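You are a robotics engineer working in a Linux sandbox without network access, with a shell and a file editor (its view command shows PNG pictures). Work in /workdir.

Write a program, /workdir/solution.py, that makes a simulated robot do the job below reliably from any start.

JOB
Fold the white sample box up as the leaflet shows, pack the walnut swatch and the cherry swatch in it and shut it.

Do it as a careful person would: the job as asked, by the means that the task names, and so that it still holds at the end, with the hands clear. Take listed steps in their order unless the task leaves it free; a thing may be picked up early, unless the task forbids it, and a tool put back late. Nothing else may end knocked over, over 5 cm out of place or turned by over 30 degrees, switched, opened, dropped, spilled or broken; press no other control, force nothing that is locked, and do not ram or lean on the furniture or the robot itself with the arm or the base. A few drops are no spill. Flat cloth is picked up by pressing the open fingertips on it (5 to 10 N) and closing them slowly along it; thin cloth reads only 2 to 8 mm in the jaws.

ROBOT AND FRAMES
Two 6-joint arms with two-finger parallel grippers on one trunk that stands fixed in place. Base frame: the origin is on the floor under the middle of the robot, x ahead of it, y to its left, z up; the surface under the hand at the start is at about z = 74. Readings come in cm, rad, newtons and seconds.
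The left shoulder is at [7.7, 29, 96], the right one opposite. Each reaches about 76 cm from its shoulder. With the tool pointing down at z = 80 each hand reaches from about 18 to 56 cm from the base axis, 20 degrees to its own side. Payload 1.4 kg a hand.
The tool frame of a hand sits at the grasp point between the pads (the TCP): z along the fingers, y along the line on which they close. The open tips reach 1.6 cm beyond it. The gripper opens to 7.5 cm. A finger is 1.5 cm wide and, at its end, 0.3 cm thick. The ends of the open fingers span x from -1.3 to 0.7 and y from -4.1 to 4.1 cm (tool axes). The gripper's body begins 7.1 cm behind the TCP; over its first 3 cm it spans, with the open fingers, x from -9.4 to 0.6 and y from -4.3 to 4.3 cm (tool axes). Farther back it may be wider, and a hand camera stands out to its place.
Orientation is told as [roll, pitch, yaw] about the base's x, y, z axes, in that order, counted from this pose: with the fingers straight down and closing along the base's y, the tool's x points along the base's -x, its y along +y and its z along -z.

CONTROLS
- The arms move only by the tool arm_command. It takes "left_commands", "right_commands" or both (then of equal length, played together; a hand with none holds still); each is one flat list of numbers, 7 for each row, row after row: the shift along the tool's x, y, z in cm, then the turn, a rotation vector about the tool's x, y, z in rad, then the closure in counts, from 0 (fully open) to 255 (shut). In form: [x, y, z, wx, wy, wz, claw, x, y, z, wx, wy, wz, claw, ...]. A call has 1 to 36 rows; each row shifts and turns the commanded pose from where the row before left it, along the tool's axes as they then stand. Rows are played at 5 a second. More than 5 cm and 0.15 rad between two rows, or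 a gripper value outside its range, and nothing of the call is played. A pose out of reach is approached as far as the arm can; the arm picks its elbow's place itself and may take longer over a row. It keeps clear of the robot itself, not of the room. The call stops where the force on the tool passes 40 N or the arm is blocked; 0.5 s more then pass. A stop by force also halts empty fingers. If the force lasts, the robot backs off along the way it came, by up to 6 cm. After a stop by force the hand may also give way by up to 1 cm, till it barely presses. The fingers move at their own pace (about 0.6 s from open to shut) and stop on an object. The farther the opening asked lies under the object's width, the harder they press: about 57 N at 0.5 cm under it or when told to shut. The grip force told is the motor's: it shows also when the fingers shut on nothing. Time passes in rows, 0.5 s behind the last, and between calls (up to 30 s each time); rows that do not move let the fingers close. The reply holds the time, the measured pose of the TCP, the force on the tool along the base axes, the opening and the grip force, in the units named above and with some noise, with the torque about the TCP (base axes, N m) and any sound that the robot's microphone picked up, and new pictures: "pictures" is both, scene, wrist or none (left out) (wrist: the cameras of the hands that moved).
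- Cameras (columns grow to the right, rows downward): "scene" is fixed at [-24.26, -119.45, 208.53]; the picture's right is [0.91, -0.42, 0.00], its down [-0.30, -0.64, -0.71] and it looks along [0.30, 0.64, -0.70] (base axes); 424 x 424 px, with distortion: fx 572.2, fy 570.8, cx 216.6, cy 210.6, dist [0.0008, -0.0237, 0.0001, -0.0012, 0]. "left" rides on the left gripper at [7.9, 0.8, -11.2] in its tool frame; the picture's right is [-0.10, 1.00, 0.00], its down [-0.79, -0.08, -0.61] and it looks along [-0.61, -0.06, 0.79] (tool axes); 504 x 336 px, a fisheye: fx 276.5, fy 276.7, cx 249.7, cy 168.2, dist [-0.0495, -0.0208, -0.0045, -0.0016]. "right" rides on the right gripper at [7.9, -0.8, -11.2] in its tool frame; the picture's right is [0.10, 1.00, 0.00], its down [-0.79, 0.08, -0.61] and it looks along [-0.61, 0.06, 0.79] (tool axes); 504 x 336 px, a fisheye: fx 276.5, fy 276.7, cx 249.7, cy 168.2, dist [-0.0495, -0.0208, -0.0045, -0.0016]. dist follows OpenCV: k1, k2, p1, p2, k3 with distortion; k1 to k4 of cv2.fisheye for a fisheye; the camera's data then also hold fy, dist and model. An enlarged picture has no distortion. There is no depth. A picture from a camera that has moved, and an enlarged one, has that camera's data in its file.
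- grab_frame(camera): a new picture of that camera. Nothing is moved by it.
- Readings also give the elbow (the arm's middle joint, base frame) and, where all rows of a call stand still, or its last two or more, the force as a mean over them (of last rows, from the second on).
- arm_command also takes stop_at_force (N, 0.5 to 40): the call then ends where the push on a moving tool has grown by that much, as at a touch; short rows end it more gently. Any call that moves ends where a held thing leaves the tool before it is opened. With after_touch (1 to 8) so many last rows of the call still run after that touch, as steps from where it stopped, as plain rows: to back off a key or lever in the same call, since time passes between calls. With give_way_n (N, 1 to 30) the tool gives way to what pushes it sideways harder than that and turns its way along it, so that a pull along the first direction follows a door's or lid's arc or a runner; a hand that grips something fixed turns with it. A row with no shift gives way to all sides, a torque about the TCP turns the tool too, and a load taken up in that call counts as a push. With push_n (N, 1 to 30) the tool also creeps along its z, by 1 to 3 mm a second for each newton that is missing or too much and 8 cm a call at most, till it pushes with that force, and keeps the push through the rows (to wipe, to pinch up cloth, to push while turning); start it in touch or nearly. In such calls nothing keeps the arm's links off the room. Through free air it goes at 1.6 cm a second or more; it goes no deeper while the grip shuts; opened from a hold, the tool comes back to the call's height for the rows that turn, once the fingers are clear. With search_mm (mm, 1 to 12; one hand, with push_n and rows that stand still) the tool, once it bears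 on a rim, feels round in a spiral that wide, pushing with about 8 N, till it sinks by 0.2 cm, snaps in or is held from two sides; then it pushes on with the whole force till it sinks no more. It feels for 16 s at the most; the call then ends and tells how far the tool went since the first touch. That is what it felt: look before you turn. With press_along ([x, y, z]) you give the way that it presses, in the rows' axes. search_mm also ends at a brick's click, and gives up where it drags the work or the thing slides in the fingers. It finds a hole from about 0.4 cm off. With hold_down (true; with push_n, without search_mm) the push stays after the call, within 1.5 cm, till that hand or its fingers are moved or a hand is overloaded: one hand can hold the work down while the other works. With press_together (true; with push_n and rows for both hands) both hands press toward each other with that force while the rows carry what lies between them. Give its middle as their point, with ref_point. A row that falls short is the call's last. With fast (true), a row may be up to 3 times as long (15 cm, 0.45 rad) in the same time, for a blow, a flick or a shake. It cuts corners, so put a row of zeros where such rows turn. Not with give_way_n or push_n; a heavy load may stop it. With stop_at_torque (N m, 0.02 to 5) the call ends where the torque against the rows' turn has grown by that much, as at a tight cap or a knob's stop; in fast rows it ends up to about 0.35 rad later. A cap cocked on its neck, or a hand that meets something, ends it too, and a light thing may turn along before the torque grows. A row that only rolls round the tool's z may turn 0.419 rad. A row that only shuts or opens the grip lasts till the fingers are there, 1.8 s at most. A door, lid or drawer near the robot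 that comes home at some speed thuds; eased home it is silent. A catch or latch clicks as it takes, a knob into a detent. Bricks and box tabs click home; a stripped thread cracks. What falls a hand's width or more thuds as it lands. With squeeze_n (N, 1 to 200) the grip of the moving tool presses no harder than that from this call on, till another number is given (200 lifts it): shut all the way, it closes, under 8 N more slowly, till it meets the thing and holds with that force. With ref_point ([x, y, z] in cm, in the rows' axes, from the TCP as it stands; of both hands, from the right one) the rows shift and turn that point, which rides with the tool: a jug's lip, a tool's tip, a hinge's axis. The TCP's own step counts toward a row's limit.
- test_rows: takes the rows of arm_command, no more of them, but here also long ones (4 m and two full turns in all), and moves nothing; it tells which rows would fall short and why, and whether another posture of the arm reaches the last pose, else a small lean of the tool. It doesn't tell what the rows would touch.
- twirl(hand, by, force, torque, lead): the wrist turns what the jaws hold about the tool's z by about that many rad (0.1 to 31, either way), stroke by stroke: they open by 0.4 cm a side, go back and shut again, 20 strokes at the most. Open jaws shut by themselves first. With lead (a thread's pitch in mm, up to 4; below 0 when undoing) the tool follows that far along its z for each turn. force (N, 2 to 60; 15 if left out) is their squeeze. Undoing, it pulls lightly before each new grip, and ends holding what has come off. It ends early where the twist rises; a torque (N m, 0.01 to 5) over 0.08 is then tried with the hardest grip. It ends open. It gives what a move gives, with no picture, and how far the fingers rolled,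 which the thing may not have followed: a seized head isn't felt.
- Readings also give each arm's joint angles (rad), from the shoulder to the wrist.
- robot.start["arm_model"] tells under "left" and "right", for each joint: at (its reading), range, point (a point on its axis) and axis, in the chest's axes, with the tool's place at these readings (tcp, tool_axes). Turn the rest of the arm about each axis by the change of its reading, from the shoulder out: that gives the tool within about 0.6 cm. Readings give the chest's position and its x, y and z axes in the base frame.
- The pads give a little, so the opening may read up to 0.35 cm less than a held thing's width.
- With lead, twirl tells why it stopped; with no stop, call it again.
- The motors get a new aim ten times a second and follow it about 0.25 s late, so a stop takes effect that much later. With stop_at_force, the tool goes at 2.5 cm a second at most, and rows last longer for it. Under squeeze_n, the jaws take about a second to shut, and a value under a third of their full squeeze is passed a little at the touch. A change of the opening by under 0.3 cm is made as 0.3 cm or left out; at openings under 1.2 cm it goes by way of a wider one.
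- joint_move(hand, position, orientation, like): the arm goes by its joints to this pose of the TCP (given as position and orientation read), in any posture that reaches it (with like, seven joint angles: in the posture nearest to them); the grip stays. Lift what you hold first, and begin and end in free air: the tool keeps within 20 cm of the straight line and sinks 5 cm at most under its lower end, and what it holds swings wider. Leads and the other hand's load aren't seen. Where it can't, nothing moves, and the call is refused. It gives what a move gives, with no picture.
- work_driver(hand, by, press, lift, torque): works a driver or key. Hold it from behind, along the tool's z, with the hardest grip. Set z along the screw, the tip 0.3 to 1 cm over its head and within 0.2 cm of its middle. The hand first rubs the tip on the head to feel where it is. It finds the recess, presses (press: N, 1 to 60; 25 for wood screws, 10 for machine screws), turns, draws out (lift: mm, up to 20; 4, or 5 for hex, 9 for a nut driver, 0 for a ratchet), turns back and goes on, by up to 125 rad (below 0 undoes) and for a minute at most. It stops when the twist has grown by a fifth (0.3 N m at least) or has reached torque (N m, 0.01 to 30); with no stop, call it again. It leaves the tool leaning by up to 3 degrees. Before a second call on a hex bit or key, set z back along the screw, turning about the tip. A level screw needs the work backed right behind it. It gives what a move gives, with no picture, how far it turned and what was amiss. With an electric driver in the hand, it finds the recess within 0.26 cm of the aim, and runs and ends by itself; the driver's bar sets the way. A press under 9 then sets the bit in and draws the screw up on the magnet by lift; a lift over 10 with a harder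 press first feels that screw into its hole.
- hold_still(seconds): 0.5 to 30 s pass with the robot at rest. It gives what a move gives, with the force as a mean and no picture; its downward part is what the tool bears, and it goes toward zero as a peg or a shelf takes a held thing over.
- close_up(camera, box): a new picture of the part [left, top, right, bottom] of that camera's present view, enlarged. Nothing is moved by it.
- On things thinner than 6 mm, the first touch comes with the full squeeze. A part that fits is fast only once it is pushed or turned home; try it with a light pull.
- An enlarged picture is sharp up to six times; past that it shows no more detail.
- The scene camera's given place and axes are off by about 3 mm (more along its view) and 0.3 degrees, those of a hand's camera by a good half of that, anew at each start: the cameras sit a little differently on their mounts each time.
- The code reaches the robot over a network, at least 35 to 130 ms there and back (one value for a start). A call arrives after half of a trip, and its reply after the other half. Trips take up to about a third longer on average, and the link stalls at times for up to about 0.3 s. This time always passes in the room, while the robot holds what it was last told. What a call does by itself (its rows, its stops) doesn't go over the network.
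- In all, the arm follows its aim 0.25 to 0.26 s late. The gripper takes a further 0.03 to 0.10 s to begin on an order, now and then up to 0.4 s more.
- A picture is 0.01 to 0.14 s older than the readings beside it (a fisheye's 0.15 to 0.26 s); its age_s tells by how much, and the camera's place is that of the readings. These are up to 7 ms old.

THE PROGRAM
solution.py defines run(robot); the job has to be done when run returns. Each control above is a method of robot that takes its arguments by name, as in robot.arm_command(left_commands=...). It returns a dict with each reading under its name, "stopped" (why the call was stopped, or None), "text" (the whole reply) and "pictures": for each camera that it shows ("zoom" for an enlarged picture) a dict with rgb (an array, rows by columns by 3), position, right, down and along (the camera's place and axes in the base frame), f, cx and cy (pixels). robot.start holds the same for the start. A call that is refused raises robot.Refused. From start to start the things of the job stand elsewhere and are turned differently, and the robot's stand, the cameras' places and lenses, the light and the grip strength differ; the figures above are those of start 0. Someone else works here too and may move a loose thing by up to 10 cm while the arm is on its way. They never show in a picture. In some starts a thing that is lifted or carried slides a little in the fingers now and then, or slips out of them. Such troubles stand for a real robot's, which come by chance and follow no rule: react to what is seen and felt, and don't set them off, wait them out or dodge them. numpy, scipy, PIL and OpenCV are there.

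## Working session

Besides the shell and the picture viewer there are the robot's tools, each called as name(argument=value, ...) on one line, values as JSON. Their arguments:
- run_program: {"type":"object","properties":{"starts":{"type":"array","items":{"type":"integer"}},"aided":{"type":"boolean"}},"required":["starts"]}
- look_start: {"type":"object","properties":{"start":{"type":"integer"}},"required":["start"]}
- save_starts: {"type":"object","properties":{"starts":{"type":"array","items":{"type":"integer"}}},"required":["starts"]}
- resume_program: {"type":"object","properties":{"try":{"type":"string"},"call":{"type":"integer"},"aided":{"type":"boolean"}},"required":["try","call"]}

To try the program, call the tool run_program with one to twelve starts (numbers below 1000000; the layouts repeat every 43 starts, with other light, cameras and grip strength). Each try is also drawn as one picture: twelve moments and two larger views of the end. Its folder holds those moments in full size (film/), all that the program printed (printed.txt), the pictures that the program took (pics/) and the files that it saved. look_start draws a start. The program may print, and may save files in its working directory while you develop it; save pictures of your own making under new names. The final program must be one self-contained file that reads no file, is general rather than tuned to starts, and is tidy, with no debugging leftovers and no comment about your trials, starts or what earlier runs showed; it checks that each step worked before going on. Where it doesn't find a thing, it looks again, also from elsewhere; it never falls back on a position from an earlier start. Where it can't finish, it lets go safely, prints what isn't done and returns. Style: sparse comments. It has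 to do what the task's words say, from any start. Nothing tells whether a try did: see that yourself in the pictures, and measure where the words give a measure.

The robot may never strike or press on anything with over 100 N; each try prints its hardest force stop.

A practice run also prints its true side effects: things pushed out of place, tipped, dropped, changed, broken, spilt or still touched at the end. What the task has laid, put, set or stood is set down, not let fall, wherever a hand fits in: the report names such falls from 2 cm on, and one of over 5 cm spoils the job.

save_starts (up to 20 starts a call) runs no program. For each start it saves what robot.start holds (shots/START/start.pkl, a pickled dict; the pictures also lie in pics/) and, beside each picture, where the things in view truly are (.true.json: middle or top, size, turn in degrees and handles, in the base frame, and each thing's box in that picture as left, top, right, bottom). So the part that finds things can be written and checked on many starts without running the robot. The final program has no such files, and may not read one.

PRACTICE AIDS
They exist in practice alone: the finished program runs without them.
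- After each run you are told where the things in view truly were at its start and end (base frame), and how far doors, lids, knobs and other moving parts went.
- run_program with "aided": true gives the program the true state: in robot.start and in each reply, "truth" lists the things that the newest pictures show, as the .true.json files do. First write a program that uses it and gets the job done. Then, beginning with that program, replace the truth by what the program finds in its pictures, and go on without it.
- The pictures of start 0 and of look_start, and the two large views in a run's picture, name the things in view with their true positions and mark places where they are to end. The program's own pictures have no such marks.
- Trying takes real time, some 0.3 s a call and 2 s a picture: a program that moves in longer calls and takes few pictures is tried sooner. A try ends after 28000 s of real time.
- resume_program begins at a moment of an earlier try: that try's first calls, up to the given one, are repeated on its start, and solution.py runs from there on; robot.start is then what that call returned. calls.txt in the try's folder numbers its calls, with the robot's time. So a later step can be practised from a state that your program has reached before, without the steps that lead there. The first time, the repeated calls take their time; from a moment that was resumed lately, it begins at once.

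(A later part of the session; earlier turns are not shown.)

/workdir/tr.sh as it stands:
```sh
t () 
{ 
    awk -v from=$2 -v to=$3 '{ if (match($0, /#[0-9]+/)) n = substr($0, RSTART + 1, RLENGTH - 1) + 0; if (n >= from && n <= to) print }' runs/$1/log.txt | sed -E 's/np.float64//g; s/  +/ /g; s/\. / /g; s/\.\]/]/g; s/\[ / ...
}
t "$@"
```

resume_program(try="077_start44", call=467, aided=true)

```text
start 44: the program ran to its end; ended at 1249 s after 310 calls; force stops 0; side effects: none; picture: runs/080_start44/film.png
truly, at the start (base frame, cm): white sample box middle [37.0, 28.5, 74.1], turned 27.0 degrees; walnut swatch middle [22.5, -15.4, 74.8], turned -48.0 degrees; white sample box inside top [36.9, 28.7, 74.3], turned 27.0 degrees; cherry swatch middle [24.0, 6.8, 74.8], turned 144.0 degrees; white sample box back wall middle [32.1, 37.9, 74.1], turned to -0.0 degrees (shut 90.0, open 0.0); white sample box left front ear middle [31.2, 13.5, 74.1], turned to -0.0 degrees (shut 90.0, open 0.0); white sample box left side middle [26.3, 23.0, 74.1], turned to 0.0 degrees (shut 90.0, open 0.0); white sample box left back ear middle [21.5, 32.3, 74.1], turned to 0.0 degrees (shut 90.0, open 0.0); white sample box right side middle [47.6, 34.0, 74.1], turned to 0.0 degrees (shut 90.0, open 0.0); white sample box front wall middle [41.8, 19.1, 74.1], turned to -0.0 degrees (shut 90.0, open 0.0); white sample box right back ear middle [42.8, 43.3, 74.1], turned to 0.0 degrees (shut 90.0, open 0.0); white sample box lid middle [27.5, 46.7, 74.1], turned to 0.0 degrees (shut 90.0, open 0.0); white sample box wall top middle [43.0, 16.8, 74.1], turned to -0.0 degrees (shut 90.0, open 0.0); white sample box left lid wing middle [17.6, 42.0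, 74.1], turned to 0.0 degrees (shut 90.0, open 0.0); white sample box inner wall middle [44.2, 14.4, 74.1], turned to 0.0 degrees (shut 90.0, open 0.0); white sample box right front ear middle [52.6, 24.5, 74.1], turned to -0.0 degrees (shut 90.0, open 0.0)
truly, at the end (base frame, cm): white sample box middle [39.0, 10.1, 74.1], turned 1.0 degrees; walnut swatch middle [45.8, -34.0, 74.8], turned 0.0 degrees; white sample box inside top [39.0, 10.2, 74.3], turned 1.0 degrees; cherry swatch middle [32.2, -33.9, 74.8], turned 179.0 degrees; white sample box lid flap middle [38.7, 40.2, 74.2], turned to 0.1 degrees (shut 90.0, open 0.0); white sample box left lid wing middle [27.8, 30.8, 74.2], turned to 0.2 degrees (shut 90.0, open 0.0); white sample box lid middle [38.8, 30.6, 74.2], turned to -0.2 degrees (shut 90.0, open 0.0); white sample box left back ear middle [31.8, 17.9, 76.6], turned to 88.2 degrees (shut 90.0, open 0.0); white sample box right lid wing middle [49.8, 31.0, 74.2], turned to 0.1 degrees (shut 90.0, open 0.0); white sample box back wall middle [38.9, 20.6, 74.2], turned to 0.2 degrees (shut 90.0, open 0.0); white sample box right back ear middle [46.1, 18.0, 76.7], turned to 89.5 degrees (shut 90.0, open 0.0); white sample box left side middle [29.2, 10.0, 76.5], turned to 87.6 degrees (shut 90.0, open 0.0); white sample box right side middle [48.8, 10.2, 76.5], turned to 86.3 degrees (shut 90.0, open 0.0); white sample box left front ear middle [32.2, 2.1, 76.6], turned to 89.1 degrees (shut 90.0, open 0.0); leaflet middle [69.6, 25.5, 87.3], turned -76.0 degrees; white sample box wall top middle [39.1, -1.4, 77.9], turned to 22.2 degrees (shut 90.0, open 0.0)
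truly, parts that move: white sample box back wall turns from 90 (shut) to 0 (open) degrees: -0 at the start, -0 to 1.5 on the way, 0.2 at the end; white sample box left front ear turns from 90 (shut) to 0 (open) degrees: -0 at the start, -0 to 115.6 on the way, 89.1 at the end; white sample box left side turns from 90 (shut) to 0 (open) degrees: 0 at the start, 0 to 90.6 on the way, 87.6 at the end; white sample box left back ear turns from 90 (shut) to 0 (open) degrees: 0 at the start, 0 to 88.6 on the way, 88.2 at the end; white sample box right side turns from 90 (shut) to 0 (open) degrees: 0 at the start, 0 to 90.7 on the way, 86.3 at the end; white sample box front wall turns from 90 (shut) to 0 (open) degrees: -0 at the start, -0 to 91.2 on the way, 47.1 at the end; white sample box right back ear turns from 90 (shut) to 0 (open) degrees: 0 at the start, 0 to 89.7 on the way, 89.5 at the end; white sample box lid turns from 90 (shut) to 0 (open) degrees: 0 at the start, -0.4 to 0 on the way, -0.2 at the end
gave up in front the front wall would not stay folded
```

```bash
cd /workdir && cat src/60_strokes.py
```

```text
# Strokes: each gives a list of (step, creases' angles there)

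MOMENT = 17.0  # N cm that it takes to bend a long crease
WALL = 4.72
LENGTH = {'side': WALL, 'inner': 4.34, 'tuck': 3.87, 'wing': 3.9}
PRESSING = {True: ((146, 8, 243), (152, 13, 248), (158, 17, 253), (164, 21, 257), (168, 25, 261)),
            False: ((152, 6, 239), (163, 7, 248), (172, 9, 257), (175, 12, 260))}  # angle, force, its direction


class Across:
    """A hand set across a crease of the base, its inner finger towards the base."""
    INNER, OUTER = -1, 1

    def __init__(self, shape, name, along, body, pitch):
        i = NAMES.index(name)
        R, t = shape.R[PARENT[i]], shape.t[PARENT[i]]
        self.origin = R @ (CREASE[i] + along * np.abs(HINGE[i])) + t
        self.out, self.axis, self.up = R @ WAY[i], R @ HINGE[i], R[:, 2]
        yaw = bearing(self.axis * body)
        self.R = down(yaw, pitch, yaw)
        self.spread = np.sign(self.out @ self.R[:, 1]) * V / 2
        self.tip = lowest(self.R)

    def ray(self, degrees):
        return np.cos(rad(degrees)) * self.out + np.sin(rad(degrees)) * self.up

    def on(self, r, degrees, off=CARD / 2):
        """A point on the outer face of the flap."""
        return self.origin + r * self.ray(degrees) + off * self.ray(degrees - 90)

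    def step(self, finger, at, width, roll=0, force=ZERO, torque=ZERO):
        return Step(at, turn(self.axis, roll) @ self.R, self.tip + finger * width * self.spread, width, force, torque)


def nip(shape, name, along, body, pitch):
    """One finger pins the crease while the other grips the flat flap's edge, and the hand rolls."""
    hand, length = Across(shape, name, along, body, pitch), LENGTH[name.split()[-1]]
    at, width = hand.on(-0.6, 0, -CARD), length + 1.5
    steps = [hand.step(hand.INNER, at + height * Z, width, -2.5) for height in (2.5, 0.7, 0)]
    steps.append(hand.step(hand.INNER, at, width, -2.5, -23 * Z, -4 * width * hand.axis))
    for roll in np.linspace(6, 37, 5):
        steps.append(hand.step(hand.INNER, at, length + 0.4, roll, -22 * Z, MOMENT * hand.axis))
    steps += [hand.step(hand.INNER, at, width + 0.3, 30, -8 * Z), hand.step(hand.INNER, at + 0.5 * Z, OPEN, 15),
              hand.step(hand.INNER, at + 4 * Z, OPEN, 0)]
    return [(step, {}) for step in steps]


def sweep(shape, name, limit, along, body, pitch, leans):
    """The outer finger's pad carries a slightly raised flap up and over, and presses it down."""
    hand, first, kind = Across(shape, name, along, body, pitch), shape.angle(name), name.split()[-1]
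    length, moment = LENGTH[kind], MOMENT * (0.88 if kind == 'side' else 0.82)
    depth = np.clip(length * np.sin(rad(first)) - 0.2, 0.6, 1.4)

    def posture(degrees):
        return np.interp(degrees, [30, 80], [5, 3]), -np.interp(degrees, [30, 110], leans)

    def carrying(degrees, load, away=0.0):
        width, roll = posture(degrees)
        if degrees < 90 + roll:
            at, r = hand.on(length, degrees) - depth * hand.ray(90 + roll), length
        else:
            at, r = hand.on(length - 1.3, degrees), length - 1.3
        grip = np.interp(degrees, [25, 65], [4, 0]) * (load > 0)
        force = load * moment / r * hand.ray(degrees + 90) - grip * hand.ray(degrees)
        return hand.step(hand.OUTER, at + away * hand.out, width, roll, force), {name: degrees}

    before, after = carrying(first, 0, 1.2), carrying(min(65, 0.45 * limit), 0, 0.6)
    steps = [(before[0].raised(2.5), before[1]), before, carrying(first, 0, -0.2), carrying(first, 0.2)]
    top = min(limit, 141)
    steps += [carrying(first + f * (top - first), min(1, 0.4 + 3 * f)) for f in np.linspace(0, 1, 10)[1:]]
    for degrees, press, way in PRESSING[kind == 'side']:
        if degrees <= limit:
            steps.append((hand.step(hand.OUTER, hand.on(length - 1.0, degrees), *posture(degrees), press * hand.ray(way)),
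                          {name: degrees}))
    return steps + [carrying(top - 1, 0.3), carrying(top - 36, 0.3), after, (after[0].raised(4), after[1])]


def press(shape, spot, force, width, yaw, lean, towards):
    """The fingertips hold the card down; the directions are counted from the box's u."""
    own = bearing(shape.R[0, :, 0])
    R = down(own + yaw, lean, own + towards)
    return [(Step(shape.at(*spot, CARD), R, lowest(R), width, -force * Z), {})]


def drag(shape, way, angle, spot, force, width, yaw, pitch):
    """The fingertips press on the card and take it along."""
    first, centre = press(shape, spot, force, width, yaw, pitch, yaw)[0][0], shape.t[0]
    steps = [first.moved(*motion(centre, f * way, f * angle))
             for f in np.linspace(0, 1, 2 + int(max(norm(way) / 4, abs(angle) / 10)))]
    return [(first, {})] + [(step._replace(force=step.force + 0.4 * force * unit(step.at - before.at)), None)
                            for before, step in zip(steps, steps[1:])]


def gaze(shape, target, distance, yaw, lean):
    """The hand's camera looks at a point, past the fingers."""
    return [(Step(target, down(yaw, lean, yaw), np.array([6, 0, distance - 11.2])), {})]


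def fold_ear(shape, name, body, lean):
    """One fingertip sweeps an ear round to its side wall. The hand turns so that no slanted flank of the finger
    meets the ear's top edge, which would push the wall over instead. Last it sets the wall upright again."""
    i = NAMES.index(name)
    side, first = NAMES[PARENT[i]], -42 if shape.angle(name) < 10 else min(shape.angle(name), 70) - 25
    way, inwards = shape.R[0] @ WAY[i], -shape.R[0] @ WAY[PARENT[i]]
    origin, sense = shape.at('base', CREASE[PARENT[i], 0], CREASE[i, 1], 1.4), cross(way, inwards)[2]
    slant = WALL * np.cos(rad(min(shape.angle(side), 88)))

    def finger(degrees, off, push=0.0, r=4.3):
        ray, ahead = (np.cos(a) * way + np.sin(a) * inwards for a in rad([degrees, degrees + 90]))
        turned = np.interp(degrees, [-45, 0, 90, 165], [-10, 25, 55, 90] if body > 0 else [0, 40, 45, 0])
        width = np.interp(degrees, [0, 90], [6.5, 3.5])
        R = down(bearing(body * way) + sense * turned, lean, bearing(-way))
        step = Step(origin + r * ray - off * ahead, R, TIP - sense * body * width / 2 * V, width, push * ahead)
        return step, {name: degrees, side: 86}

    def wall(outside, height, push=0.0):
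        R, at = down(bearing(body * way), lean, bearing(-way)), origin - 2 * way - outside * inwards + height * Z
        return Step(at, R, TIP - sense * body * 2.5 * V, 5.0, push * inwards), {name: 90, side: 86}

    before, after = finger(first, slant + 1.6), finger(125, 1.2)
    steps = [finger(first + f * (152 - first), 0.5, 1.7) for f in (0.12, 0.3, 0.53, 0.7, 0.86, 1)]
    steps += [finger(175, 0.5, 2.0, 3.9), finger(150, 0.8), after, (after[0].raised(5), after[1])]
    steps += [wall(2.2, 5), wall(2.2, 2), wall(0.1, 2, 2.0), wall(1.5, 2), wall(1.5, 5.5)]
    return [(before[0].raised(5), before[1]), before, *steps]


def on_inner(shape, along, front, top, inner, inset):
    """A point on the outer face of the inner wall, the way into that face, and the creases' angles."""
    folds = {'front': front, 'top': top, 'inner': inner}
    folded = shape.folded(folds)
    return folded.at('inner', along, -17.88 + inset, 0), folded.axes('inner')[:, 2], folds


def raise_front(shape, along, body, pitch):
    """The outer pad carries the front flap up, stands it against the ears and bends its top over."""
    hand, lean, width = Across(shape, 'front', along, body, pitch), 25, 4.5
    first = np.array([shape.angle(name) for name in ('front', 'top', 'inner')])
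    depth = np.clip((on_inner(shape, along, *first, 0)[0][2] - shape.t[0, 2]) / np.cos(rad(lean)), 0.3, 1.3)

    def carrying(angles, push, grip=0.0, away=0.0):
        at, into, folds = on_inner(shape, along, *angles, np.interp(sum(angles), [65, 65.1, 120], [0, 1.2, 2.5]))
        outwards = hand.ray(sum(angles))
        if sum(angles) < 90 - lean:
            outwards = unit(at - hand.origin)
            at, into = at - depth * hand.ray(90 - lean), cross(hand.axis, outwards)
        return hand.step(hand.OUTER, at + away * hand.out, width, -lean, push * into - grip * outwards), folds

    before, after, bent = carrying(first, 0, away=1.2), carrying((48, 38, first[2]), 0, away=0.6), first[1:] + [7, 11]
    steps = [(before[0].raised(2.5), before[1]), before, carrying(first, 0, away=-0.2)]
    steps += [carrying((first[0] + f * (90 - first[0]), *bent), 2.4, grip)
              for f, grip in ((0.08, 2.5), (0.2, 2), (0.35, 1), (0.55, 1), (0.78, 1), (1, 1))]
    steps += [carrying((94, top, first[2] + 18), 7.0, -2.0) for top in (25, 50, 72)]
    return steps + [carrying((80, 50, bent[1]), 1.5), carrying((62, 40, first[2]), 0.5), after, (after[0].raised(3), after[1])]


def roll_front(shape, along, body, pitch, limp):
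    """The inner finger rolls the flap over the ears and down; the outer one follows and backs the front wall.
    A flap that is limp from an earlier try is pushed next to its creases, or it would curl away."""
    hand = Across(shape, 'front', along, body, pitch)
    first = np.array([shape.angle(name) for name in ('front', 'top', 'inner')])

    def rolling(angles, push, off, width=6.0, lean=15, back=0.0):
        at, into, folds = on_inner(shape, along, *angles, 3.1 if limp else np.interp(sum(angles), [110, 183], [2.2, 1.2]))
        away = off * (hand.out if sum(angles) < 90 else -into)
        return hand.step(hand.INNER, at + away, width, -lean, push * into - back * hand.out), folds

    def backing(r, width, lean, press, push=2):
        step = hand.step(hand.OUTER, hand.on(r, 90), width, -lean, -press * Z - push * hand.out)
        return step, {'front': 90, 'top': 90, 'inner': 70}

    if limp:
        steps = [rolling(first, 0, 1.6 + 3.1 * max(np.cos(rad(sum(first))), 0), 4.0, 8)]
        steps += [rolling(first + [f * (92 - first[0]), 6 + 10 * f, 10], 1.5 + 2 * f, 0.2, 4.0, 8, 1) for f in (0.12, 0.4, 0.7, 1)]
        steps += [rolling((93, top, 52), push, 0, 3.3, 12) for top, push in ((60, 6), (80, 8), (94, 9))]
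        steps += [backing(2.8, 3.3, 8, 4, 4)]
    else:
        steps = [rolling(first, 0, 1.6), rolling((70, *first[1:] + [5, 3]), 1.5, 0.3), rolling((88, 48, 22), 3, 0.2),
                 rolling((94, 60, 29), 5, 0.1, 5.5), rolling((93, 74, 33), 5.5, 0, 4.6, 15, 2),
                 rolling((93, 86, 37), 6, 0, 4.2, 12, 5), rolling((93, 90, 50), 6, 0, 3.6, 8, 7)]
    steps = [(steps[0][0].raised(5.5 if limp else 3), steps[0][1]), *steps]
    steps += [backing(1.4, 3.5, 3, 9), backing(0.2, 3.3, 0, 12), backing(0.3, 3.3, 0, 0)]
    shut = hand.step(0, hand.on(0.75, 90, -0.4), 1.0)
    return steps + [(step, steps[-1][1]) for step in (shut, shut._replace(width=3.5), shut._replace(width=3.5).raised(6))]


def unroll_front(shape, along, body, pitch):
    """The inner finger gets under the end of a curled flap and lays it out flat again."""
    hand = Across(shape, 'front', along, body, pitch)
    first = min(hand.out @ (shape.at('inner', along, -17.88) - hand.origin) - 1.7, 2)
    return [(hand.step(hand.INNER, hand.origin + far * hand.out + height * Z, OPEN, 0, push * hand.ray(way)),
             {} if far == first else {'front': 0, 'top': 0, 'inner': 0})
            for far, height, push, way in ((first, 9, 0, 0), (first, 3.3, 0, 0), (0.65 * first + 1.6, 3.3, 1.5, 0),
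                                           (0.3 * first + 3.1, 3.3, 2.5, 0), (4.5, 3.2, 3, 0), (6.8, 2.7, 4, -25), (8.2, 1.6, 5, -55),
                                           (8.5, 0.2, 9, -90), (8.5, 0.2, 0, 0), (9, 3, 0, 0), (10, 6, 0, 0), (11, 9, 0, 0))]


def lock_front(shape, along, body, pitch):
    """A light pinch works the tabs down into their slots, and a push on the wall's top drives them home."""
    hand = Across(shape, 'front', along, body, pitch)
    pinch = [hand.step(0, hand.on(r, 90, -0.4), width, 0, -push * Z) for r, width, push in
             ((7, 3.5, 0), (1.3, 3.5, 0), (1.3, 1, 0), (1.3, 1, 14), (1.3, 1, 1), (1.3, 3.5, 1), (7, 3.5, 0))]
    drive = [hand.step(0, hand.on(r, 90, -0.6), 0.0, 0, -push * Z)
             for r, push in ((6.5, 0), (5.65, 0), (4.95, 5), (4.95, 12), (4.95, 20), (4.95, 28), (4.95, 0), (8.5, 0))]
    return [(step, {}) for step in pinch + drive]


def on_lid(shape, lid, back=None):
    """The blank with its lid swung to an angle, the back wall leading, and the creases' angles."""
    back = min(max(lid - 9, lid * 0.6), 90) if back is None else back
    folds = {'back': back, 'lid': lid - back}
    return shape.folded(folds), folds


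def lift_lid(shape, wing, body, lean):
    """A light pinch on a wing, which pivots between the pads, lifts the lid off the table."""
    v = shape.R[0, :, 1]

    def carrying(degrees, push=0.0, width=0.0, away=0.0):
        folded, folds = on_lid(shape, degrees)
        R = down(bearing(body * v), np.interp(degrees, [20, 58], [0, lean]), bearing(v))
        at = folded.at(wing, np.sign(CREASE[NAMES.index(wing), 0]) * 11.0, 20.5) - away * R[:, 2]
        return Step(at, R, TIP, width, push * folded.axes('lid')[:, 2]), folds

    steps = [carrying(0, 0, 3.5, 4), carrying(0, 0, 3.5), carrying(0)]
    steps += [carrying(degrees, min(degrees / 25, 1.3)) for degrees in (10, 26, 42, 58)]
    return steps + [carrying(42, 0.5), carrying(26), carrying(26, 0, 3.5), carrying(26, 0, 3.5, 4.5)]


def swing_lid(shape, along, yaw, lean, home):
    """Shut fingers get under the lid's end and swing it up until the back wall stands. On its way home they carry
    it on till the other hand takes it over, back the box up from behind, and last press the lid down.
    A lid that has been bent before is pushed next to its crease, or its wings would catch on the back ears."""
    v, back, bent = shape.R[0, :, 1], shape.angle('back'), shape.angle('lid') > 28
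    first = back + shape.angle('lid')

    def carrying(degrees, push, away=0.0):
        wall = np.interp(degrees, [first, max(first + 1, 148)], [back, 90]) if bent or degrees == first else None
        folded, folds = on_lid(shape, degrees, wall)
        R = down(bearing(v) + yaw, np.interp(degrees - 40 * bent, [50, 110], [lean, 30]), bearing(-v))
        flank = rad(max(degrees, 103 - lean))
        inwards, ahead = -np.cos(flank) * v - np.sin(flank) * Z, np.cos(flank) * Z - np.sin(flank) * v
        deep = np.interp(degrees, [149, 156], [13.7, 7.5]) if bent else np.interp(degrees, [105, 150], [3.3, 7.5])
        at = folded.at('lid', along, 28.2, 0) + deep * inwards - 0.35 * ahead
        return Step(at + away * v, R, TIP, 0.0, push * min(12 / (15.3 - deep), 2.6) * folded.axes('lid')[:, 2]), folds

    before = carrying(first, 0, 3.5)
    steps = [(carrying(first, 0, 5.5)[0].raised(2.5), before[1]), before]
    if not home:
        steps += [carrying(first + f * (102 - first), min(3 * f, 1.2)) for f in np.linspace(0, 1, 7)]
        after = carrying(36, 0, 4)
        return steps + [carrying(80, 0.5), carrying(55, 0), after, (after[0].raised(5), after[1])]
    steps += [carrying(first + f * (156 - first), min(3 * f, 1.2)) for f in np.linspace(0, 1, 9)]
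    last, folds = steps[-1]
    behind = [Step(shape.at('base', along, at, z), last.R, TIP, 0.0)
              for at, z in ((6, 11), (10.5, 8), (9.8, 3.5), (8.5, 3.5), (4.5, 8), (3, 6.3), (3, 5.6))]
    behind.append(behind[-1]._replace(force=-17 * Z - 2.5 * v))
    return steps + [(step, folds) for step in (last.raised(2), *behind[:4])] + [(step, None) for step in behind[4:]]


def tuck_in(shape, along, body, pitch):
    """The outer pad holds the lid down by its tuck, bends the tuck in over the front wall and goes down with it
    behind the wall. It is drawn out when the other hand presses on the lid."""
    hand, u = Across(shape, 'front', along, body, pitch), shape.R[0, :, 0]
    lid, first = shape.angle('lid'), shape.angle('tuck')

    def carrying(lid, tuck, moment=0.0, away=0.0, press=0.0, lean=14):
        folds = {'back': 90, 'lid': lid, 'tuck': tuck}
        folded = shape.folded(folds)
        at = folded.at('tuck', along, 28.13 + 2.6, 0)
        levers = [cross(u, at - folded.at(name, along, CREASE[NAMES.index(name), 1])) for name in ('lid', 'tuck')]
        force = np.linalg.solve([*levers, u], [11, moment, 0]) - press * Z if moment else ZERO
        return hand.step(hand.OUTER, at - away * folded.axes('tuck')[:, 2], OPEN, -lean, force), folds

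    steps = [(hand.step(hand.OUTER, shape.at('base', along, v, z), 0.0, -35), {'back': 45, 'lid': 0})
             for v, z in ((-10.5, 7), (-9.6, 2.2), (-8.7, 2.2), (-14, 7), (-13, 13))]
    steps += [carrying(lid, first, away=3), carrying(lid, first, away=1), carrying(lid + 2, first + 2, 2)]
    steps += [carrying(69, first + 6, 3)]
    steps += [carrying(69 + 2 * f, first + 6 + f * (102 - first), 3 + 11 * f) for f in (0.12, 0.3, 0.5, 0.7, 0.88, 1)]
    steps += [carrying(74.5, 108, 14, lean=17), carrying(79, 109, 14, lean=20), carrying(83, 110, 13, press=1, lean=21)]
    deep, folds = steps[-1]
    out = [deep._replace(at=deep.at + far * hand.ray(65), force=pull * Z) for far, pull in ((0, -1), (1.2, 4), (2.5, 2), (7, 0))]
    return steps + [(step, folds) for step in out]


def press_lid(shape, along, body, pitch):
    """Shut fingers press the lid down till it lies flush."""
    hand = Across(shape, 'front', along, body, pitch)
    first = min(shape.angle('back') + shape.angle('lid') - 90, 88)

    def top(lid, push=0.0, height=0.0):
        folds = {'back': 90, 'lid': lid}
        return hand.step(0, shape.folded(folds).at('lid', along, 26.3, 0) + height * Z, 0.0, -14, -push * Z), folds

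    steps = [top(first, 0, 3), top(first, 0, 0.8)]
    steps += [top(first + f * (90 - first), push) for f, push in ((0.5, 3), (1, 3), (1, 4.5), (1, 6), (1, 8), (1, 10), (1, 12), (1, 15))]
    return steps + [top(90), top(90, 0, 5)]


def grasp(pose, floor, above, opening, body, along, lean, towards):
    """The hand comes down on a swatch, with a finger beside each of its long sides."""
    R = down(pose[2] + body, lean, pose[2] + body + towards)
    at = np.array([*pose[:2], floor + 0.35 + opening / 2 * abs(R[2, 1])]) + along * heading(pose[2] + body)
    return [Step(at + 0.9 * R[:, 2] * [1, 1, 0] + height * Z, R, lowest(R), opening) for height in (above, 2.2, 0)]


def carry(shape, swatch, goal, body, flip, along, lean):
    steps = grasp(swatch.pose, swatch.floor, 6.5, 7.2, body, along, *lean) + grasp(*goal, 5.8, flip, along, *lean)
    return [(step, {}) for step in steps]
```

```bash
cd /workdir && cat src/80_job.py; sh lg4.sh 080_start44 0 9999 | head -80
```

```text
# The job

Chore = namedtuple('Chore', 'do task outcomes')  # the first outcome is the one hoped for


def chore(do, task, *details, outcomes):
    return Chore(do, lambda shape: task(shape, *details), outcomes)


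class Job(Mover):
    drives = 0  # how often the rolled wall has been driven down
    limp = False  # the front flap has been rolled up and laid out again

    def work(self, lines, names):
        """Do the chores that lines(name) says are left, those of a name in one place, moving the box as needed."""
        tries, begun, do = Counter(), None, None
        while pending := {name: line for name in sorted(names, key=lambda name: name != begun) if (line := lines(name))}:
            tasks = {}
            for name, line in pending.items():
                shape, tasks[name] = self.box.shape(), []
                for _, task, outcomes in line:
                    tasks[name].append(task(shape))
                    shape = shape.folded(outcomes[0])
            name = next((name for name in tasks if self.ease(
                tasks[name], max(FAIR + 0.2 * (name != begun) - 0.25 * tries[name, None], BARE))), None)
            if name and pending[name][0].do == do and tries[name, do] == 3:
                name = None
            begun, course = (name, None) if name else self.best_move(tasks)
            do, _, outcomes = pending[name][0] if name else (None, None, [{}])
            tries[begun, do] += 1
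            if tries[begun, do] > 7:
                raise Trouble(f'the {begun} would not stay folded' if name else f'the {begun} is out of reach')
            unchanged = {crease: self.box.angle(crease) for crease in outcomes[0]}
            try:
                if name:
                    task = tasks[name][0]
                    task.liking += self.random.normal(0, 0.1 * (tries[name, do] - 1), len(task.liking))
                    plan = self.plan(task)
                    self.trace_plan(name, do, plan)  # DEV
                    do(task, plan)
                    self.let_go(*self.arms.values())
                    self.inspect(*outcomes, unchanged)
                elif course and tries[begun, do] != 3:
                    self.relocate(course)
                else:
                    self.clear(-32)
            except (Trouble, self.robot.Refused) as trouble:
                self.trace_trouble(trouble)  # DEV
                self.withdraw()
                if name:
                    self.inspect(unchanged, *outcomes)
                else:
                    self.locate()
            self.trace_done()  # DEV

    def finish(self, lines, names):
        """As work, with a last look at each of these creases, since folding one may have upset another."""
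        for _ in range(3):
            self.work(lines, names)
            for name in names:
                self.inspect(*({name: self.box.angle(name) - less} for less in (0, 20, 45)))
            if not any(map(lines, names)):
                return
        raise Trouble('the flaps would not stay folded')

    def prepare(self, task, plan):
        """Set the helping hand and bring the working one to its first step; gives it with its steps."""
        arm, other, shape = plan.arm, self.other(plan.arm), self.box.shape()
        if plan.help is None:
            self.park(other)
        elif not other.holding:
            self.hold(other, task.helper.way(shape, plan.help)[0])
        self.reach(arm, task.way(shape, plan.option)[0], wait=2)
        self.confirm(arm)
        return arm, task.way(self.box.shape(), plan.option)

    def pinch_up(self, task, plan):
        arm, steps = self.prepare(task, plan)
        self.near(arm, steps[1])
        self.go(arm, steps[2:4], pace=2)
        self.grip(arm, 0, wait=1, touch=True, squeeze_n=18)
        shift = (arm.where(steps[4].point) - steps[4].at) * [1, 1, 0]
        steps = [step._replace(at=step.at + shift) for step in steps]
        self.go_shut(arm, steps[4:9], pace=3)
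        self.go(arm, steps[9:], pace=3, wait=2, squeeze_n=200)

    def carry_over(self, task, plan):
        arm, steps = self.prepare(task, plan)
        self.near(arm, steps[1])
        self.go(arm, steps[2:3])
        self.follow({arm: steps[3:-4]}, gain=0.5 if task.stroke is raise_front else 0.7, tries=3)
        self.go(arm, steps[-4:], pace=3, wait=1)

    def turn_ear(self, task, plan):
        arm, steps = self.prepare(task, plan)
        if self.box.angle(plan.option[0]) < 70:
            self.near(arm, steps[1])
            self.follow({arm: steps[2:9]}, gain=0.5)
            self.go(arm, steps[9:12], pace=3)
        self.go(arm, steps[12:14], pace=3)
        self.follow({arm: steps[14:15] * 2})
        self.go(arm, steps[15:], pace=3, wait=2)

    def roll_over(self, task, plan):
        arm, steps = self.prepare(task, plan)
        self.clicks = self.drives = 0
        self.near(arm, steps[1])
        self.follow({arm: steps[2:-3]}, gain=0.5)
        for squeeze in (25, 35, 45, 55):
            if arm.width > 1.15:
                self.go_shut(arm, steps[-3:-2], wait=5, squeeze_n=squeeze)
        for squeeze, push in ((12, 14), (6, 10)):
            self.go_shut(arm, [steps[-3]._replace(force=-push * Z)], pace=1.5, wait=4, squeeze_n=squeeze)
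        self.go(arm, steps[-2:-1], wait=1, squeeze_n=200)
        self.go(arm, steps[-1:], pace=3, wait=2)

    def unroll(self, task, plan):
        self.limp = True
        self.carry_over(task, plan)

    def lock(self, task, plan):
        arm, steps = self.prepare(task, plan)
        self.near(arm, steps[1])
        for i in (2, 3, 4):
            self.go_shut(arm, steps[i:i + 1], pace=1.5, wait=4, squeeze_n=12)
            shift = (arm.where(steps[i].point) - steps[i].at) * [1, 1, 0]
            steps = [step._replace(at=step.at + shift) for step in steps]
        self.go(arm, steps[5:6], wait=1, squeeze_n=200)
        self.go(arm, steps[6:8], pace=3, wait=2)
        self.near(arm, steps[8], 0.12)
        for step in steps[9:13]:
            self.go(arm, [step], pace=1.5, wait=2)
            self.trace(arm, step, step.at - arm.where(step.point))  # DEV
            if arm.where()[2] < self.table + WALL - 0.8:
                break
        else:
            self.drives += 1
        self.go(arm, steps[13:], pace=3, wait=2)

    def lift(self, task, plan):
        arm, steps = self.prepare(task, plan)
        self.near(arm, steps[1], 0.3)
        self.grip(arm, 0, wait=0, squeeze_n=9)
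        self.follow({arm: steps[3:-4]}, gain=0.4)
        self.go(arm, steps[-4:-2], pace=2.5)
        self.go(arm, steps[-2:], pace=2.5, wait=2, squeeze_n=200)

    def swing(self, task, plan):
        arm, steps = self.prepare(task, plan)
        self.go(arm, steps[1:2], wait=1)
        self.follow({arm: steps[2:-4]}, gain=0.4)
        self.go(arm, steps[-4:], pace=2.5, wait=2)

    def shut(self, task, plan):
        other, half = self.other(plan.arm), {'lid': 63, 'back': 90, 'tuck': self.box.angle('tuck')}
        self.reach(other, task.helper.way(self.box.shape(), plan.help)[0], wait=2)
        self.confirm(other)
        tuck = task.helper.way(self.box.shape().folded(half), plan.help)
        self.near(other, tuck[1])
        self.go(other, tuck[2:3])
        other.holding = tuck[2]
        arm, swing = self.prepare(task, plan)
        self.go(arm, swing[1:2], wait=1)
        self.follow({arm: swing[2:11]}, gain=0.4)
        other.holding = None
        self.go(other, [tuck[1], *tuck[3:6]], wait=2)
        self.box.expect(half, 4)
        self.box.may_have_moved(0.5, 2)
        self.look(other, half, reach=0)
        if self.box.angle('back') + self.box.angle('lid') < 140:
            raise Trouble('the lid has slipped off the fingers')
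        shape = self.box.shape()
        swing, tuck, v = task.way(shape, plan.option), task.helper.way(shape, plan.help), shape.R[0, :, 1]
        self.near(other, tuck[6])
        self.follow({other: tuck[7:9]}, gain=0.5)
        self.go(arm, swing[11:14], pace=3)
        self.near(arm, swing[14])
        backing = [swing[15]._replace(force=-v * (v @ step.force)) for step in tuck[9:-3]]
        self.follow({other: tuck[9:-3], arm: backing}, gain=0.5)
        self.go(arm, [swing[14], swing[13], swing[16]], pace=3)
        self.near(arm, swing[17], 0.4)
        self.follow({arm: swing[18:]}, pace=2)
        self.follow({other: tuck[-3:]}, pace=2)
        arm.holding = swing[-1]

    def press_flush(self, task, plan):
        arm, steps = self.prepare(task, plan)
        self.near(arm, steps[1])
        for step in steps[2:-2]:
            self.go(arm, [step], pace=1.5, wait=1)
            self.trace(arm, step, step.at - arm.where(step.point))  # DEV
            if arm.where(step.point)[2] < steps[-2].at[2] + 0.15:
                break
        self.go(arm, steps[-2:], pace=2, wait=3)

    def flap_chores(self, name):
        limit, enough, rests = FLAPS[name.split()[-1]]
        ears = [ear for ear in EARS if BLANK[ear][0] == name]
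        outcomes = [{name: rest} | dict.fromkeys(ears, bent) for rest, bent in rests]
        line = [chore(self.pinch_up, nipping, name, outcomes=[{name: 14}]),
                chore(self.carry_over, sweeping, name, limit, outcomes=outcomes)]
        return line[np.searchsorted([RAISED, enough], self.box.angle(name)):]

    def ear_chores(self, name):
        side = BLANK[name][0]
        done = self.box.angle(name) > 70 and (self.box.angle(side) > 78 or 'back' in name)
        outcomes = [{name: ear, side: wall} for ear, wall in ((90, 87), (90, 68), (60, 85), (25, 85))]
        return [] if done else [chore(self.turn_ear, turning_in, name, outcomes=outcomes)]

    def front_chores(self, name):
        def folds(*angles):
            return [dict(zip(FRONT, three)) for three in angles]

        front, top, inner = (self.box.angle(name) for name in FRONT)
        curled = top + inner > 88
        line = [chore(self.pinch_up, nipping, 'inner', outcomes=[{'inner': 12}]),
                chore(self.carry_over, fronting, raise_front, outcomes=folds((47, 36, 18), (25, 20, 15))),
                chore(self.roll_over, fronting, roll_front, self.limp or curled,
                      outcomes=folds((90, 79, 100), (51, 48, 63), (52, 56, 26), (20, 28, 40))),
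                chore(self.lock, locking, outcomes=folds((90, 88, 91), (51, 52, 61)))]
        if name == 'inner':
            return line[:int(inner < RAISED)]
        if front > 75:
            return [] if self.drives > (0 if self.clicks >= 2 else 2) else line[3:]
        if curled:
            return [chore(self.unroll, fronting, unroll_front, outcomes=folds((15, 14, 26), (25, 25, 45)))] + line[2:]
        return line[2 if front > 30 or self.limp else int(front + top + inner > RAISED):]

    def lid_chores(self, name):
        def folds(*angles):
            return [dict(zip(LID, some)) for some in angles]

        tuck = self.box.angle('tuck')
        line = [chore(self.lift, lifting, outcomes=folds((14, 0))),
                chore(self.swing, swinging, False, outcomes=folds((34, 0, min(tuck, 46)), (22, 0, tuck))),
                chore(self.shut, swinging, True,
                      outcomes=folds((88, 94, 86), (87, 81, 92), (38, 38, 65), (50, 45, 65), (38, 20, 55))),
                chore(self.press_flush, closing, outcomes=folds((88, 94, 86), (87, 82, 90), (50, 45, 65)))]
        back, lid = self.box.angle('back'), self.box.angle('lid')
        stage = np.searchsorted([RAISED, 25, 160, 177.5] if tuck > 72 else [RAISED, 25], back + lid)
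        if name == 'back wall':
            return line[stage:3] if stage < 2 else []
        return line[stage:]

    def steps(self):
        """Yields what is to be done next, and does it."""
        yield 'finding the things'
        self.survey()
        self.clear(-25)
        yield 'folding the box'
        self.work(self.front_chores, ['inner'])
        self.work(self.flap_chores, SIDES)
        self.finish(self.ear_chores, EARS)
        self.work(self.front_chores, ['front wall'])
        self.finish(self.flap_chores, WINGS + ['tuck'])
        self.work(self.lid_chores, ['back wall'])
        yield 'packing the swatches'
        self.pack()
        yield 'shutting the lid'
        self.work(self.lid_chores, ['lid'])


RAISED = 7
FLAPS = {'side': (180, 78, ((87, -36), (84, -20), (70, 0), (50, 0), (30, 0))),
         'wing': (180, 86, ((93, 0), (75, 0), (55, 0), (35, 0))),
         'tuck': (108, 40, ((53, 0), (35, 0)))}  # how far to bend, where it must stay, where it and its ears may stay


def run(robot):
    job, step = Job(robot), None
    try:
        for step in job.steps():
            pass
    except (Trouble, robot.Refused) as trouble:
        print(f'Not done from {step} on: {trouble}.')
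        with suppress(Trouble, robot.Refused):
            job.withdraw()
    for arm in job.arms.values():
        with suppress(Trouble, robot.Refused):
            job.park(arm)
#467 UNROLL front wall: right (0, -1, 0) 1.50
#486 = front=15 top=13 inner=26 FS=86 FFE=88 FBE=90 NS=88 NFE=89 NBE=89 (41 10 0)
#486 ROLL_OVER front wall: right (0, -1, 0, True) 1.09
#503 TROUBLE the card does not give way front=91 top=72 inner=34 FS=90 FFE=106 NFE=106 (41 10 0)
#515 = front=47 top=29 inner=40 FS=86 FFE=88 NFE=89 (41 10 0) |inner=20/40 top=48/29
#515 ROLL_OVER front wall: right (0, -1, 0, True) 1.07
#549 = front=51 inner=65 (41 10 0) |inner=37/65 top=59/30
#549 UNROLL front wall: right (0, -1, 0) 1.50
#568 = front=15 top=12 inner=25 (41 10 1)
#568 ROLL_OVER front wall: right (2.2, -1, 14, True) 1.25
#587 TROUBLE the card does not give way front=53 top=66 inner=55 FFE=108 NFE=106 (41 10 1)
#598 = front=26 top=25 inner=40 FFE=88 NFE=89 (41 10 1) |inner=56/40 top=8/25
#598 MOVE [40.76 10.09 1.48] -> [39. 10. -0.]
#607 =  (39 10 0) |inner=56/40 top=8/25
#607 ROLL_OVER front wall: right (2.2, -1, 14, True) 1.25
#641 = front=51 inner=67 (39 10 0) |inner=39/67 top=57/26
#641 UNROLL front wall: right (0, -1, 0) 1.50
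#661 = front=15 top=11 inner=28 (39 10 0)
#661 ROLL_OVER front wall: right (0, -1, 0, True) 1.16
#679 TROUBLE the card does not give way front=91 top=68 inner=32 FFE=101 NFE=100 (39 10 0)
#691 = front=47 top=26 inner=39 FFE=88 NFE=89 (39 10 0) |inner=22/39 top=45/26
#691 ROLL_OVER front wall: right (-2.2, -1, 0, True) 0.86
#727 = front=51 inner=65 (39 10 1) |inner=39/65 top=58/26
#727 UNROLL front wall: right (2.2, -1, 14) 1.50
#746 = front=15 top=11 inner=27 (39 10 1)
#746 ROLL_OVER front wall: right (0, -1, 0, True) 1.16
#762 TROUBLE the card does not give way front=91 top=36 inner=60 FFE=98 NFE=98 (39 10 1)
#774 = front=47 top=22 inner=42 FFE=88 NFE=89 (39 10 1)
GAVE UP in front the front wall would not stay folded  (39 10 1)
END  (39 10 1)
```

```bash
cd /workdir && bash tr.sh 080_start44 486 550 220 | head -90
```

```text
 #486 NARROW front [13 13 25] true [15 13 26] eye [-4 -18 27] 700/83 400/152* 615/348*
#486 = t=786 front=15 top=13 inner=26 FS=86 FFE=88 FBE=90 NS=88 NFE=89 NBE=89 (40.8, 10.0, 74.1, 0.0, 0) | est err(-0.2 0.3 1) 
#486 ROLL_OVER front wall: right (0, -1, 0, True) merit 1.09 help (('base', 0, 5.5), 25, 0.0, 270, 35, -90)
 #488 look l 213/63 err(-0.2 0.0 1) 
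 #489 l at [-0.1 5.9 0.9] lag [0 -0.1 0.1] F [0 -1 -2] ff [0 0 0] w0.0 inner=26 top=13 front=15 (40.8, 10.0, 0.0)
 #492 look r 276/39 err(-0.1 0.2 1) 
 #493 r at [-0.5 -17.9 2.1] lag [0.5 0.2 0.3] F [0 0 1] ff [0 0 0] w4.0 (40.8, 10.0, 0.0)
 #494 r at [0 -17.8 2.3] lag [0 0.1 0.1] F [0 -1 2] ff [0 0 0] w4.0 (40.8, 10.0, 0.0)
 #495 r at [0.7 -12.4 4.5] lag [-0.7 -1.2 -0.9] F [0 2 -2] ff [0 3 0] w4.0 inner=53 top=33 front=21 (40.8, 10.0, 0.0)
 #496 r at [0.5 -10.9 5.6] lag [-0.5 -0.9 -0.2] F [-1 1 -1] ff [0 3 -1] w4.0 front=38 (40.8, 10.0, 0.0)
 #497 r at [0.4 -8.9 6.1] lag [-0.4 -0.4 0.3] F [-1 1 -1] ff [0 3 -2] w4.0 inner=55 top=37 front=54 (40.8, 10.0, 0.0)
 #498 r at [0 -6.7 5.7] lag [0 0.1 0.5] F [-1 1 -2] ff [0 2 -3] w4.0 inner=64 top=44 front=59 (40.8, 10.0, 0.0)
 #499 r at [0.2 -7.7 4.9] lag [-0.2 1.6 -0.2] F [-1 0 -5] ff [0 -3 -5] w3.3 NFE=87 NS=90 inner=75 top=48 front=46 FS=90 FFE=87 (40.8, 10.0, 0.0)
 #500 r at [0.1 -7.7 5 ] lag [-0.1 1.4 -0.8] F [-1 0 -11] ff [0 -6 -6] w3.3 (40.8, 10.0, 0.0)
 #501 r at [0.1 -7.7 4.9] lag [-0.1 1.2 -1.1] F [-1 -1 -13] ff [0 -8 -5] w3.3 (40.8, 10.0, 0.0)
 #502 r at [0 -9 5.1] lag [0 0.7 -2.1] F [0 9 -14] ff [0 4 -4] w3.3 NFE=105 inner=48 top=68 front=66 FFE=108 (40.8, 10.0, 0.0)
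 #503 r at [0 -6.6 5.2] lag [0 -1.7 -3.6] F [1 5 -25] ff [0 2 -9] w3.6 NFE=106 inner=34 top=72 front=91 FFE=106 (40.8, 10.0, 0.0)
#503 TROUBLE Trouble('the card does not give way') t=809 front=91 top=72 inner=34 FS=90 FFE=106 FBE=90 NS=90 NFE=106 NBE=89 (40.8, 10.0, 74.1, 0.0, 0)
 #511 NARROW front [48 49 20] true [47 29 40] eye [-4 -18 26] 668/28 713/41 655/40 657/42
 #515 NARROW front [44 48 20] true [47 29 40] eye [1 7 25] 363/55 364/55 379/42 374/45
#515 = t=835 front=47 top=29 inner=40 FS=86 FFE=88 FBE=90 NS=88 NFE=89 NBE=89 (40.8, 10.0, 74.1, 0.0, 0) | est err(-0.1 0.1 1) inner=20/40 top=48/29
#515 ROLL_OVER front wall: right (0, -1, 0, True) merit 1.07 help (('base', 0, 5.5), 25, 0.0, 270, 35, -90)
 #517 look l 197/68 err(-0.1 0.1 1) inner=20/40 top=48/29
 #518 l at [-0.2 5.6 0.8] lag [0.3 0 0.2] F [0 0 -0] ff [0 0 0] w0.0 NFE=89 NS=88 inner=40 top=29 front=47 FS=86 FFE=88 (40.8, 10.0, 0.0)
 #521 look r 276/22 err(-0.1 0.1 1) inner=21/40 top=49/29
 #522 r at [0 -12.6 6 ] lag [0 0.2 0.1] F [-1 1 -2] ff [0 0 0] w4.0 (40.8, 10.0, 0.0)
 #523 r at [0.2 -12.4 6.3] lag [-0.2 0 -0.2] F [0 1 -1] ff [0 0 0] w4.0 (40.8, 10.0, 0.0)
 #524 r at [-0.1 -12.3 6 ] lag [0.1 -0.1 0.1] F [0 1 -1] ff [0 0 0] w4.0 (40.8, 10.0, 0.0)
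 #525 r at [-0.2 -9.6 5.7] lag [0.2 -0.6 -0.2] F [0 1 -1] ff [0 2 -1] w4.0 inner=49 top=37 front=52 (40.8, 10.0, 0.0)
 #526 r at [-0.3 -8.5 5.6] lag [0.3 -0.3 0.2] F [0 1 -2] ff [0 2 -2] w4.0 inner=53 top=41 front=60 (40.8, 10.0, 0.0)
 #527 r at [-0.3 -7.6 5.4] lag [0.3 0.2 0.3] F [0 1 -2] ff [0 1 -3] w4.0 inner=56 top=43 front=67 (40.8, 10.0, 0.0)
 #528 r at [-0.3 -6.7 4.9] lag [0.3 0.6 0.4] F [0 1 -3] ff [0 0 -3] w4.0 inner=61 top=49 front=75 (40.8, 10.0, 0.0)
 #529 r at [-0.1 -7.1 4.7] lag [0.1 1 0.1] F [0 0 -5] ff [0 -3 -5] w3.3 inner=66 top=52 front=71 FS=88 (40.8, 10.0, 0.0)
 #530 r at [0 -7.1 4.7] lag [0 0.9 -0.5] F [0 -2 -9] ff [0 -6 -6] w3.4 NS=89 inner=68 (40.8, 10.0, 0.0)
 #531 r at [-0.1 -7.1 4.6] lag [0.1 0.7 -0.8] F [0 -2 -11] ff [0 -8 -5] w3.4 (40.8, 10.0, 0.0)
 #532 r at [-0.3 -8 2 ] lag [0.3 -0.4 0.9] F [0 5 -5] ff [0 4 -4] w3.3 inner=79 top=57 front=90 FFE=90 (40.8, 10.0, 0.0)
 #533 r at [-0.3 -7.9 0 ] lag [0.3 -0.5 1.6] F [0 2 -6] ff [0 2 -9] w3.5 inner=90 top=52 front=86 (40.8, 10.0, 0.0)
 #534 r at [-0.1 -7.8 0 ] lag [0.1 -0.5 0.4] F [0 1 -9] ff [0 2 -12] w3.5 inner=91 top=51 (40.8, 10.0, 0.0)
 #535 r at [-0.1 -7.8 0.1] lag [0.1 -0.5 0.3] F [0 0 3] ff [0 2 0] w3.5 (40.8, 10.0, 0.0)
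 #545 NARROW front [48 63 37] true [51 30 65] eye [2 -5 29] 528/22 494/18 498/20 490/21
 #549 NARROW front [51 59 37] true [51 30 65] eye [-21 -9 21] 717/110 688/97 701/87 714/104
#549 = t=895 front=51 top=30 inner=65 FS=86 FFE=88 FBE=90 NS=88 NFE=89 NBE=88 (40.8, 10.0, 74.1, 0.0, 0) | est err(-0.2 0.0 1) inner=37/65 top=59/30
#549 UNROLL front wall: right (0, -1, 0) merit 1.50 help (('base', 0, 5.5), 25, 0.0, 315, 35, -90)
```

```bash
cd /workdir && cat src/70_hands.py; cat dev/rolls.py; cat tr.sh
```

```text
# Carrying strokes out

class Hands(Planner):

    def go(self, arm, steps, **options):
        self.move({arm: arm.path(steps)}, touch=any(step.force.any() for step in steps), **options)

    def go_shut(self, arm, steps, **options):
        """The fingers squeeze what they hold, whatever the steps' openings."""
        self.go(arm, [step._replace(width=0.0) for step in steps], **options)

    def near(self, arm, step, within=0.2):
        """Go to a step close by in free air, and learn how the arm sags there."""
        for _ in range(4):
            self.go(arm, [step], wait=1)
            arm.sag += np.clip(arm.solve(step)[0] - arm.q, -0.02, 0.02)
            self.trace(arm, step, step.at - arm.where(step.point))  # DEV
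            if norm(arm.where(step.point) - step.at) < within:
                break

    def reach(self, arm, step, wait=1):
        """Bring a hand to a step through free air; the other hand makes way if it has to."""
        q, other = arm.solve(step)[0], self.other(arm)
        way = np.linspace(arm.q, q, 8)
        if not other.holding and ball_gap(arm.balls(way, step.width), self.other_balls(arm)).min() < 2:
            self.park(other)
        self.travel(arm, q, None if len(arm.load) else step.width, wait)

    def park(self, arm):
        q = arm.ik(np.array([29, 42 * arm.side, 91.0]), down(0))
        if norm(q - arm.q) > 0.1:
            self.travel(arm, q, wait=0)

    def let_go(self, *arms):
        paths = {}
        for arm in arms:
            if arm.holding:
                step, arm.holding = arm.holding._replace(at=arm.where(arm.holding.point)), None
                paths[arm] = [(arm.solve(step.raised(height))[0], None) for height in (0, 0, 2.5)]
        if paths:
            self.play(paths, pace=3)

    def withdraw(self):
        """Let go of everything where it is, setting a carried thing down first, and lift both hands."""
        for arm in sorted(self.arms.values(), key=lambda arm: -arm.where()[2]):
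            here = Step(arm.where(), arm.fk(arm.q)[1], TIP, min(arm.width + 1, OPEN))
            if len(arm.load) and arm.width > 1:
                here = here._replace(at=np.array([*here.at[:2], self.table + 0.3]))
                self.play({arm: [(arm.solve(here)[0], None)]}, pace=1.5, wait=1)
                here = here._replace(at=arm.where())
            arm.holding, arm.load = None, arm.load[:0]
            self.play({arm: [(arm.solve(here)[0], None), (arm.solve(here)[0], here.width)]}, wait=2, squeeze_n=200)
            if here.at[2] < self.table + 9:
                self.play({arm: [(arm.solve(here.raised(self.table + 10 - here.at[2]))[0], None)]}, pace=2, wait=1)
            self.resume(arm)

    def follow(self, strokes, gain=0.7, pace=2.5, tries=1):
        """Take steps one by one, adding to their loads what the last ones turned out to lack.
        With more tries, a step is repeated till the card has given way."""
        extra = {arm: 0 for arm in strokes}
        for steps in zip(*strokes.values()):
            for _ in range(tries):
                self.move({arm: arm.path([step], extra[arm]) for arm, step in zip(strokes, steps)}, pace=pace, touch=True)
                short = []
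                for arm, step in zip(strokes, steps):
                    lag = step.at - arm.where(step.point)
                    self.trace(arm, step, lag)  # DEV
                    short.append(lag @ unit(step.force))
                    if step.force[2] < -6 and lag[2] < 0.5:
                        step = step._replace(at=step.at - lag[2] * Z)
                    extra[arm] = 0.7 * extra[arm] + gain * (arm.solve(step)[0] - arm.q)
                    strain = norm(arm.fk(arm.q + extra[arm])[0] - arm.fk(arm.q)[0])
                    extra[arm] *= 4 / max(strain, 4)
                if short[0] < 0.45:
                    break
            if short[0] > 2.2:
                raise Trouble('the card does not give way')


import sys,re,glob
for d in sorted(sum((glob.glob('/workdir/runs/'+p) for p in sys.argv[1:]),[])):
    try: L=open(d+'/log.txt').read().splitlines()
    except OSError: continue
    st={}; on=False; out=''
    for l in L:
        if '| est' in l: l0=l.split('| est')[0]
        else: l0=l
        if re.match(r'#\d+ =',l) or re.match(r'\s+#\d+ [lr] at',l):
            st.update({k:int(v) for k,v in re.findall(r'(\w+)=(-?\d+)',l0)})
        f=lambda: '%d/%d/%d'%(st.get('front',0),st.get('top',0),st.get('inner',0))
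        if 'ROLL_OVER' in l:
            on=True; out='%s %s S%d,%d: '%(d.split('/')[-1][:3]+'_'+d.split('start')[-1],f(),st.get('FS',0),st.get('NS',0)); seq=[]
        elif on and re.match(r'\s+#\d+ [lr] at',l) and 'ff [ 0.  0.  0.]' not in l and not re.search(r'ff \[\s*-?0\.\s+-?0\.\s+-?0\.\]',l):
            seq.append(f())
        elif on and re.match(r'#\d+ =',l):
            on=False; print(out+' '.join(s.split('/',1)[1] for s in seq[-7:])+' => '+f())
t () 
{ 
    awk -v from=$2 -v to=$3 '{ if (match($0, /#[0-9]+/)) n = substr($0, RSTART + 1, RLENGTH - 1) + 0; if (n >= from && n <= to) print }' runs/$1/log.txt | sed -E 's/np.float64//g; s/  +/ /g; s/\. / /g; s/\.\]/]/g; s/\[ /[/g; s/-0 /0 /g' | cut -c1-${4:-135}
}
t "$@"
```

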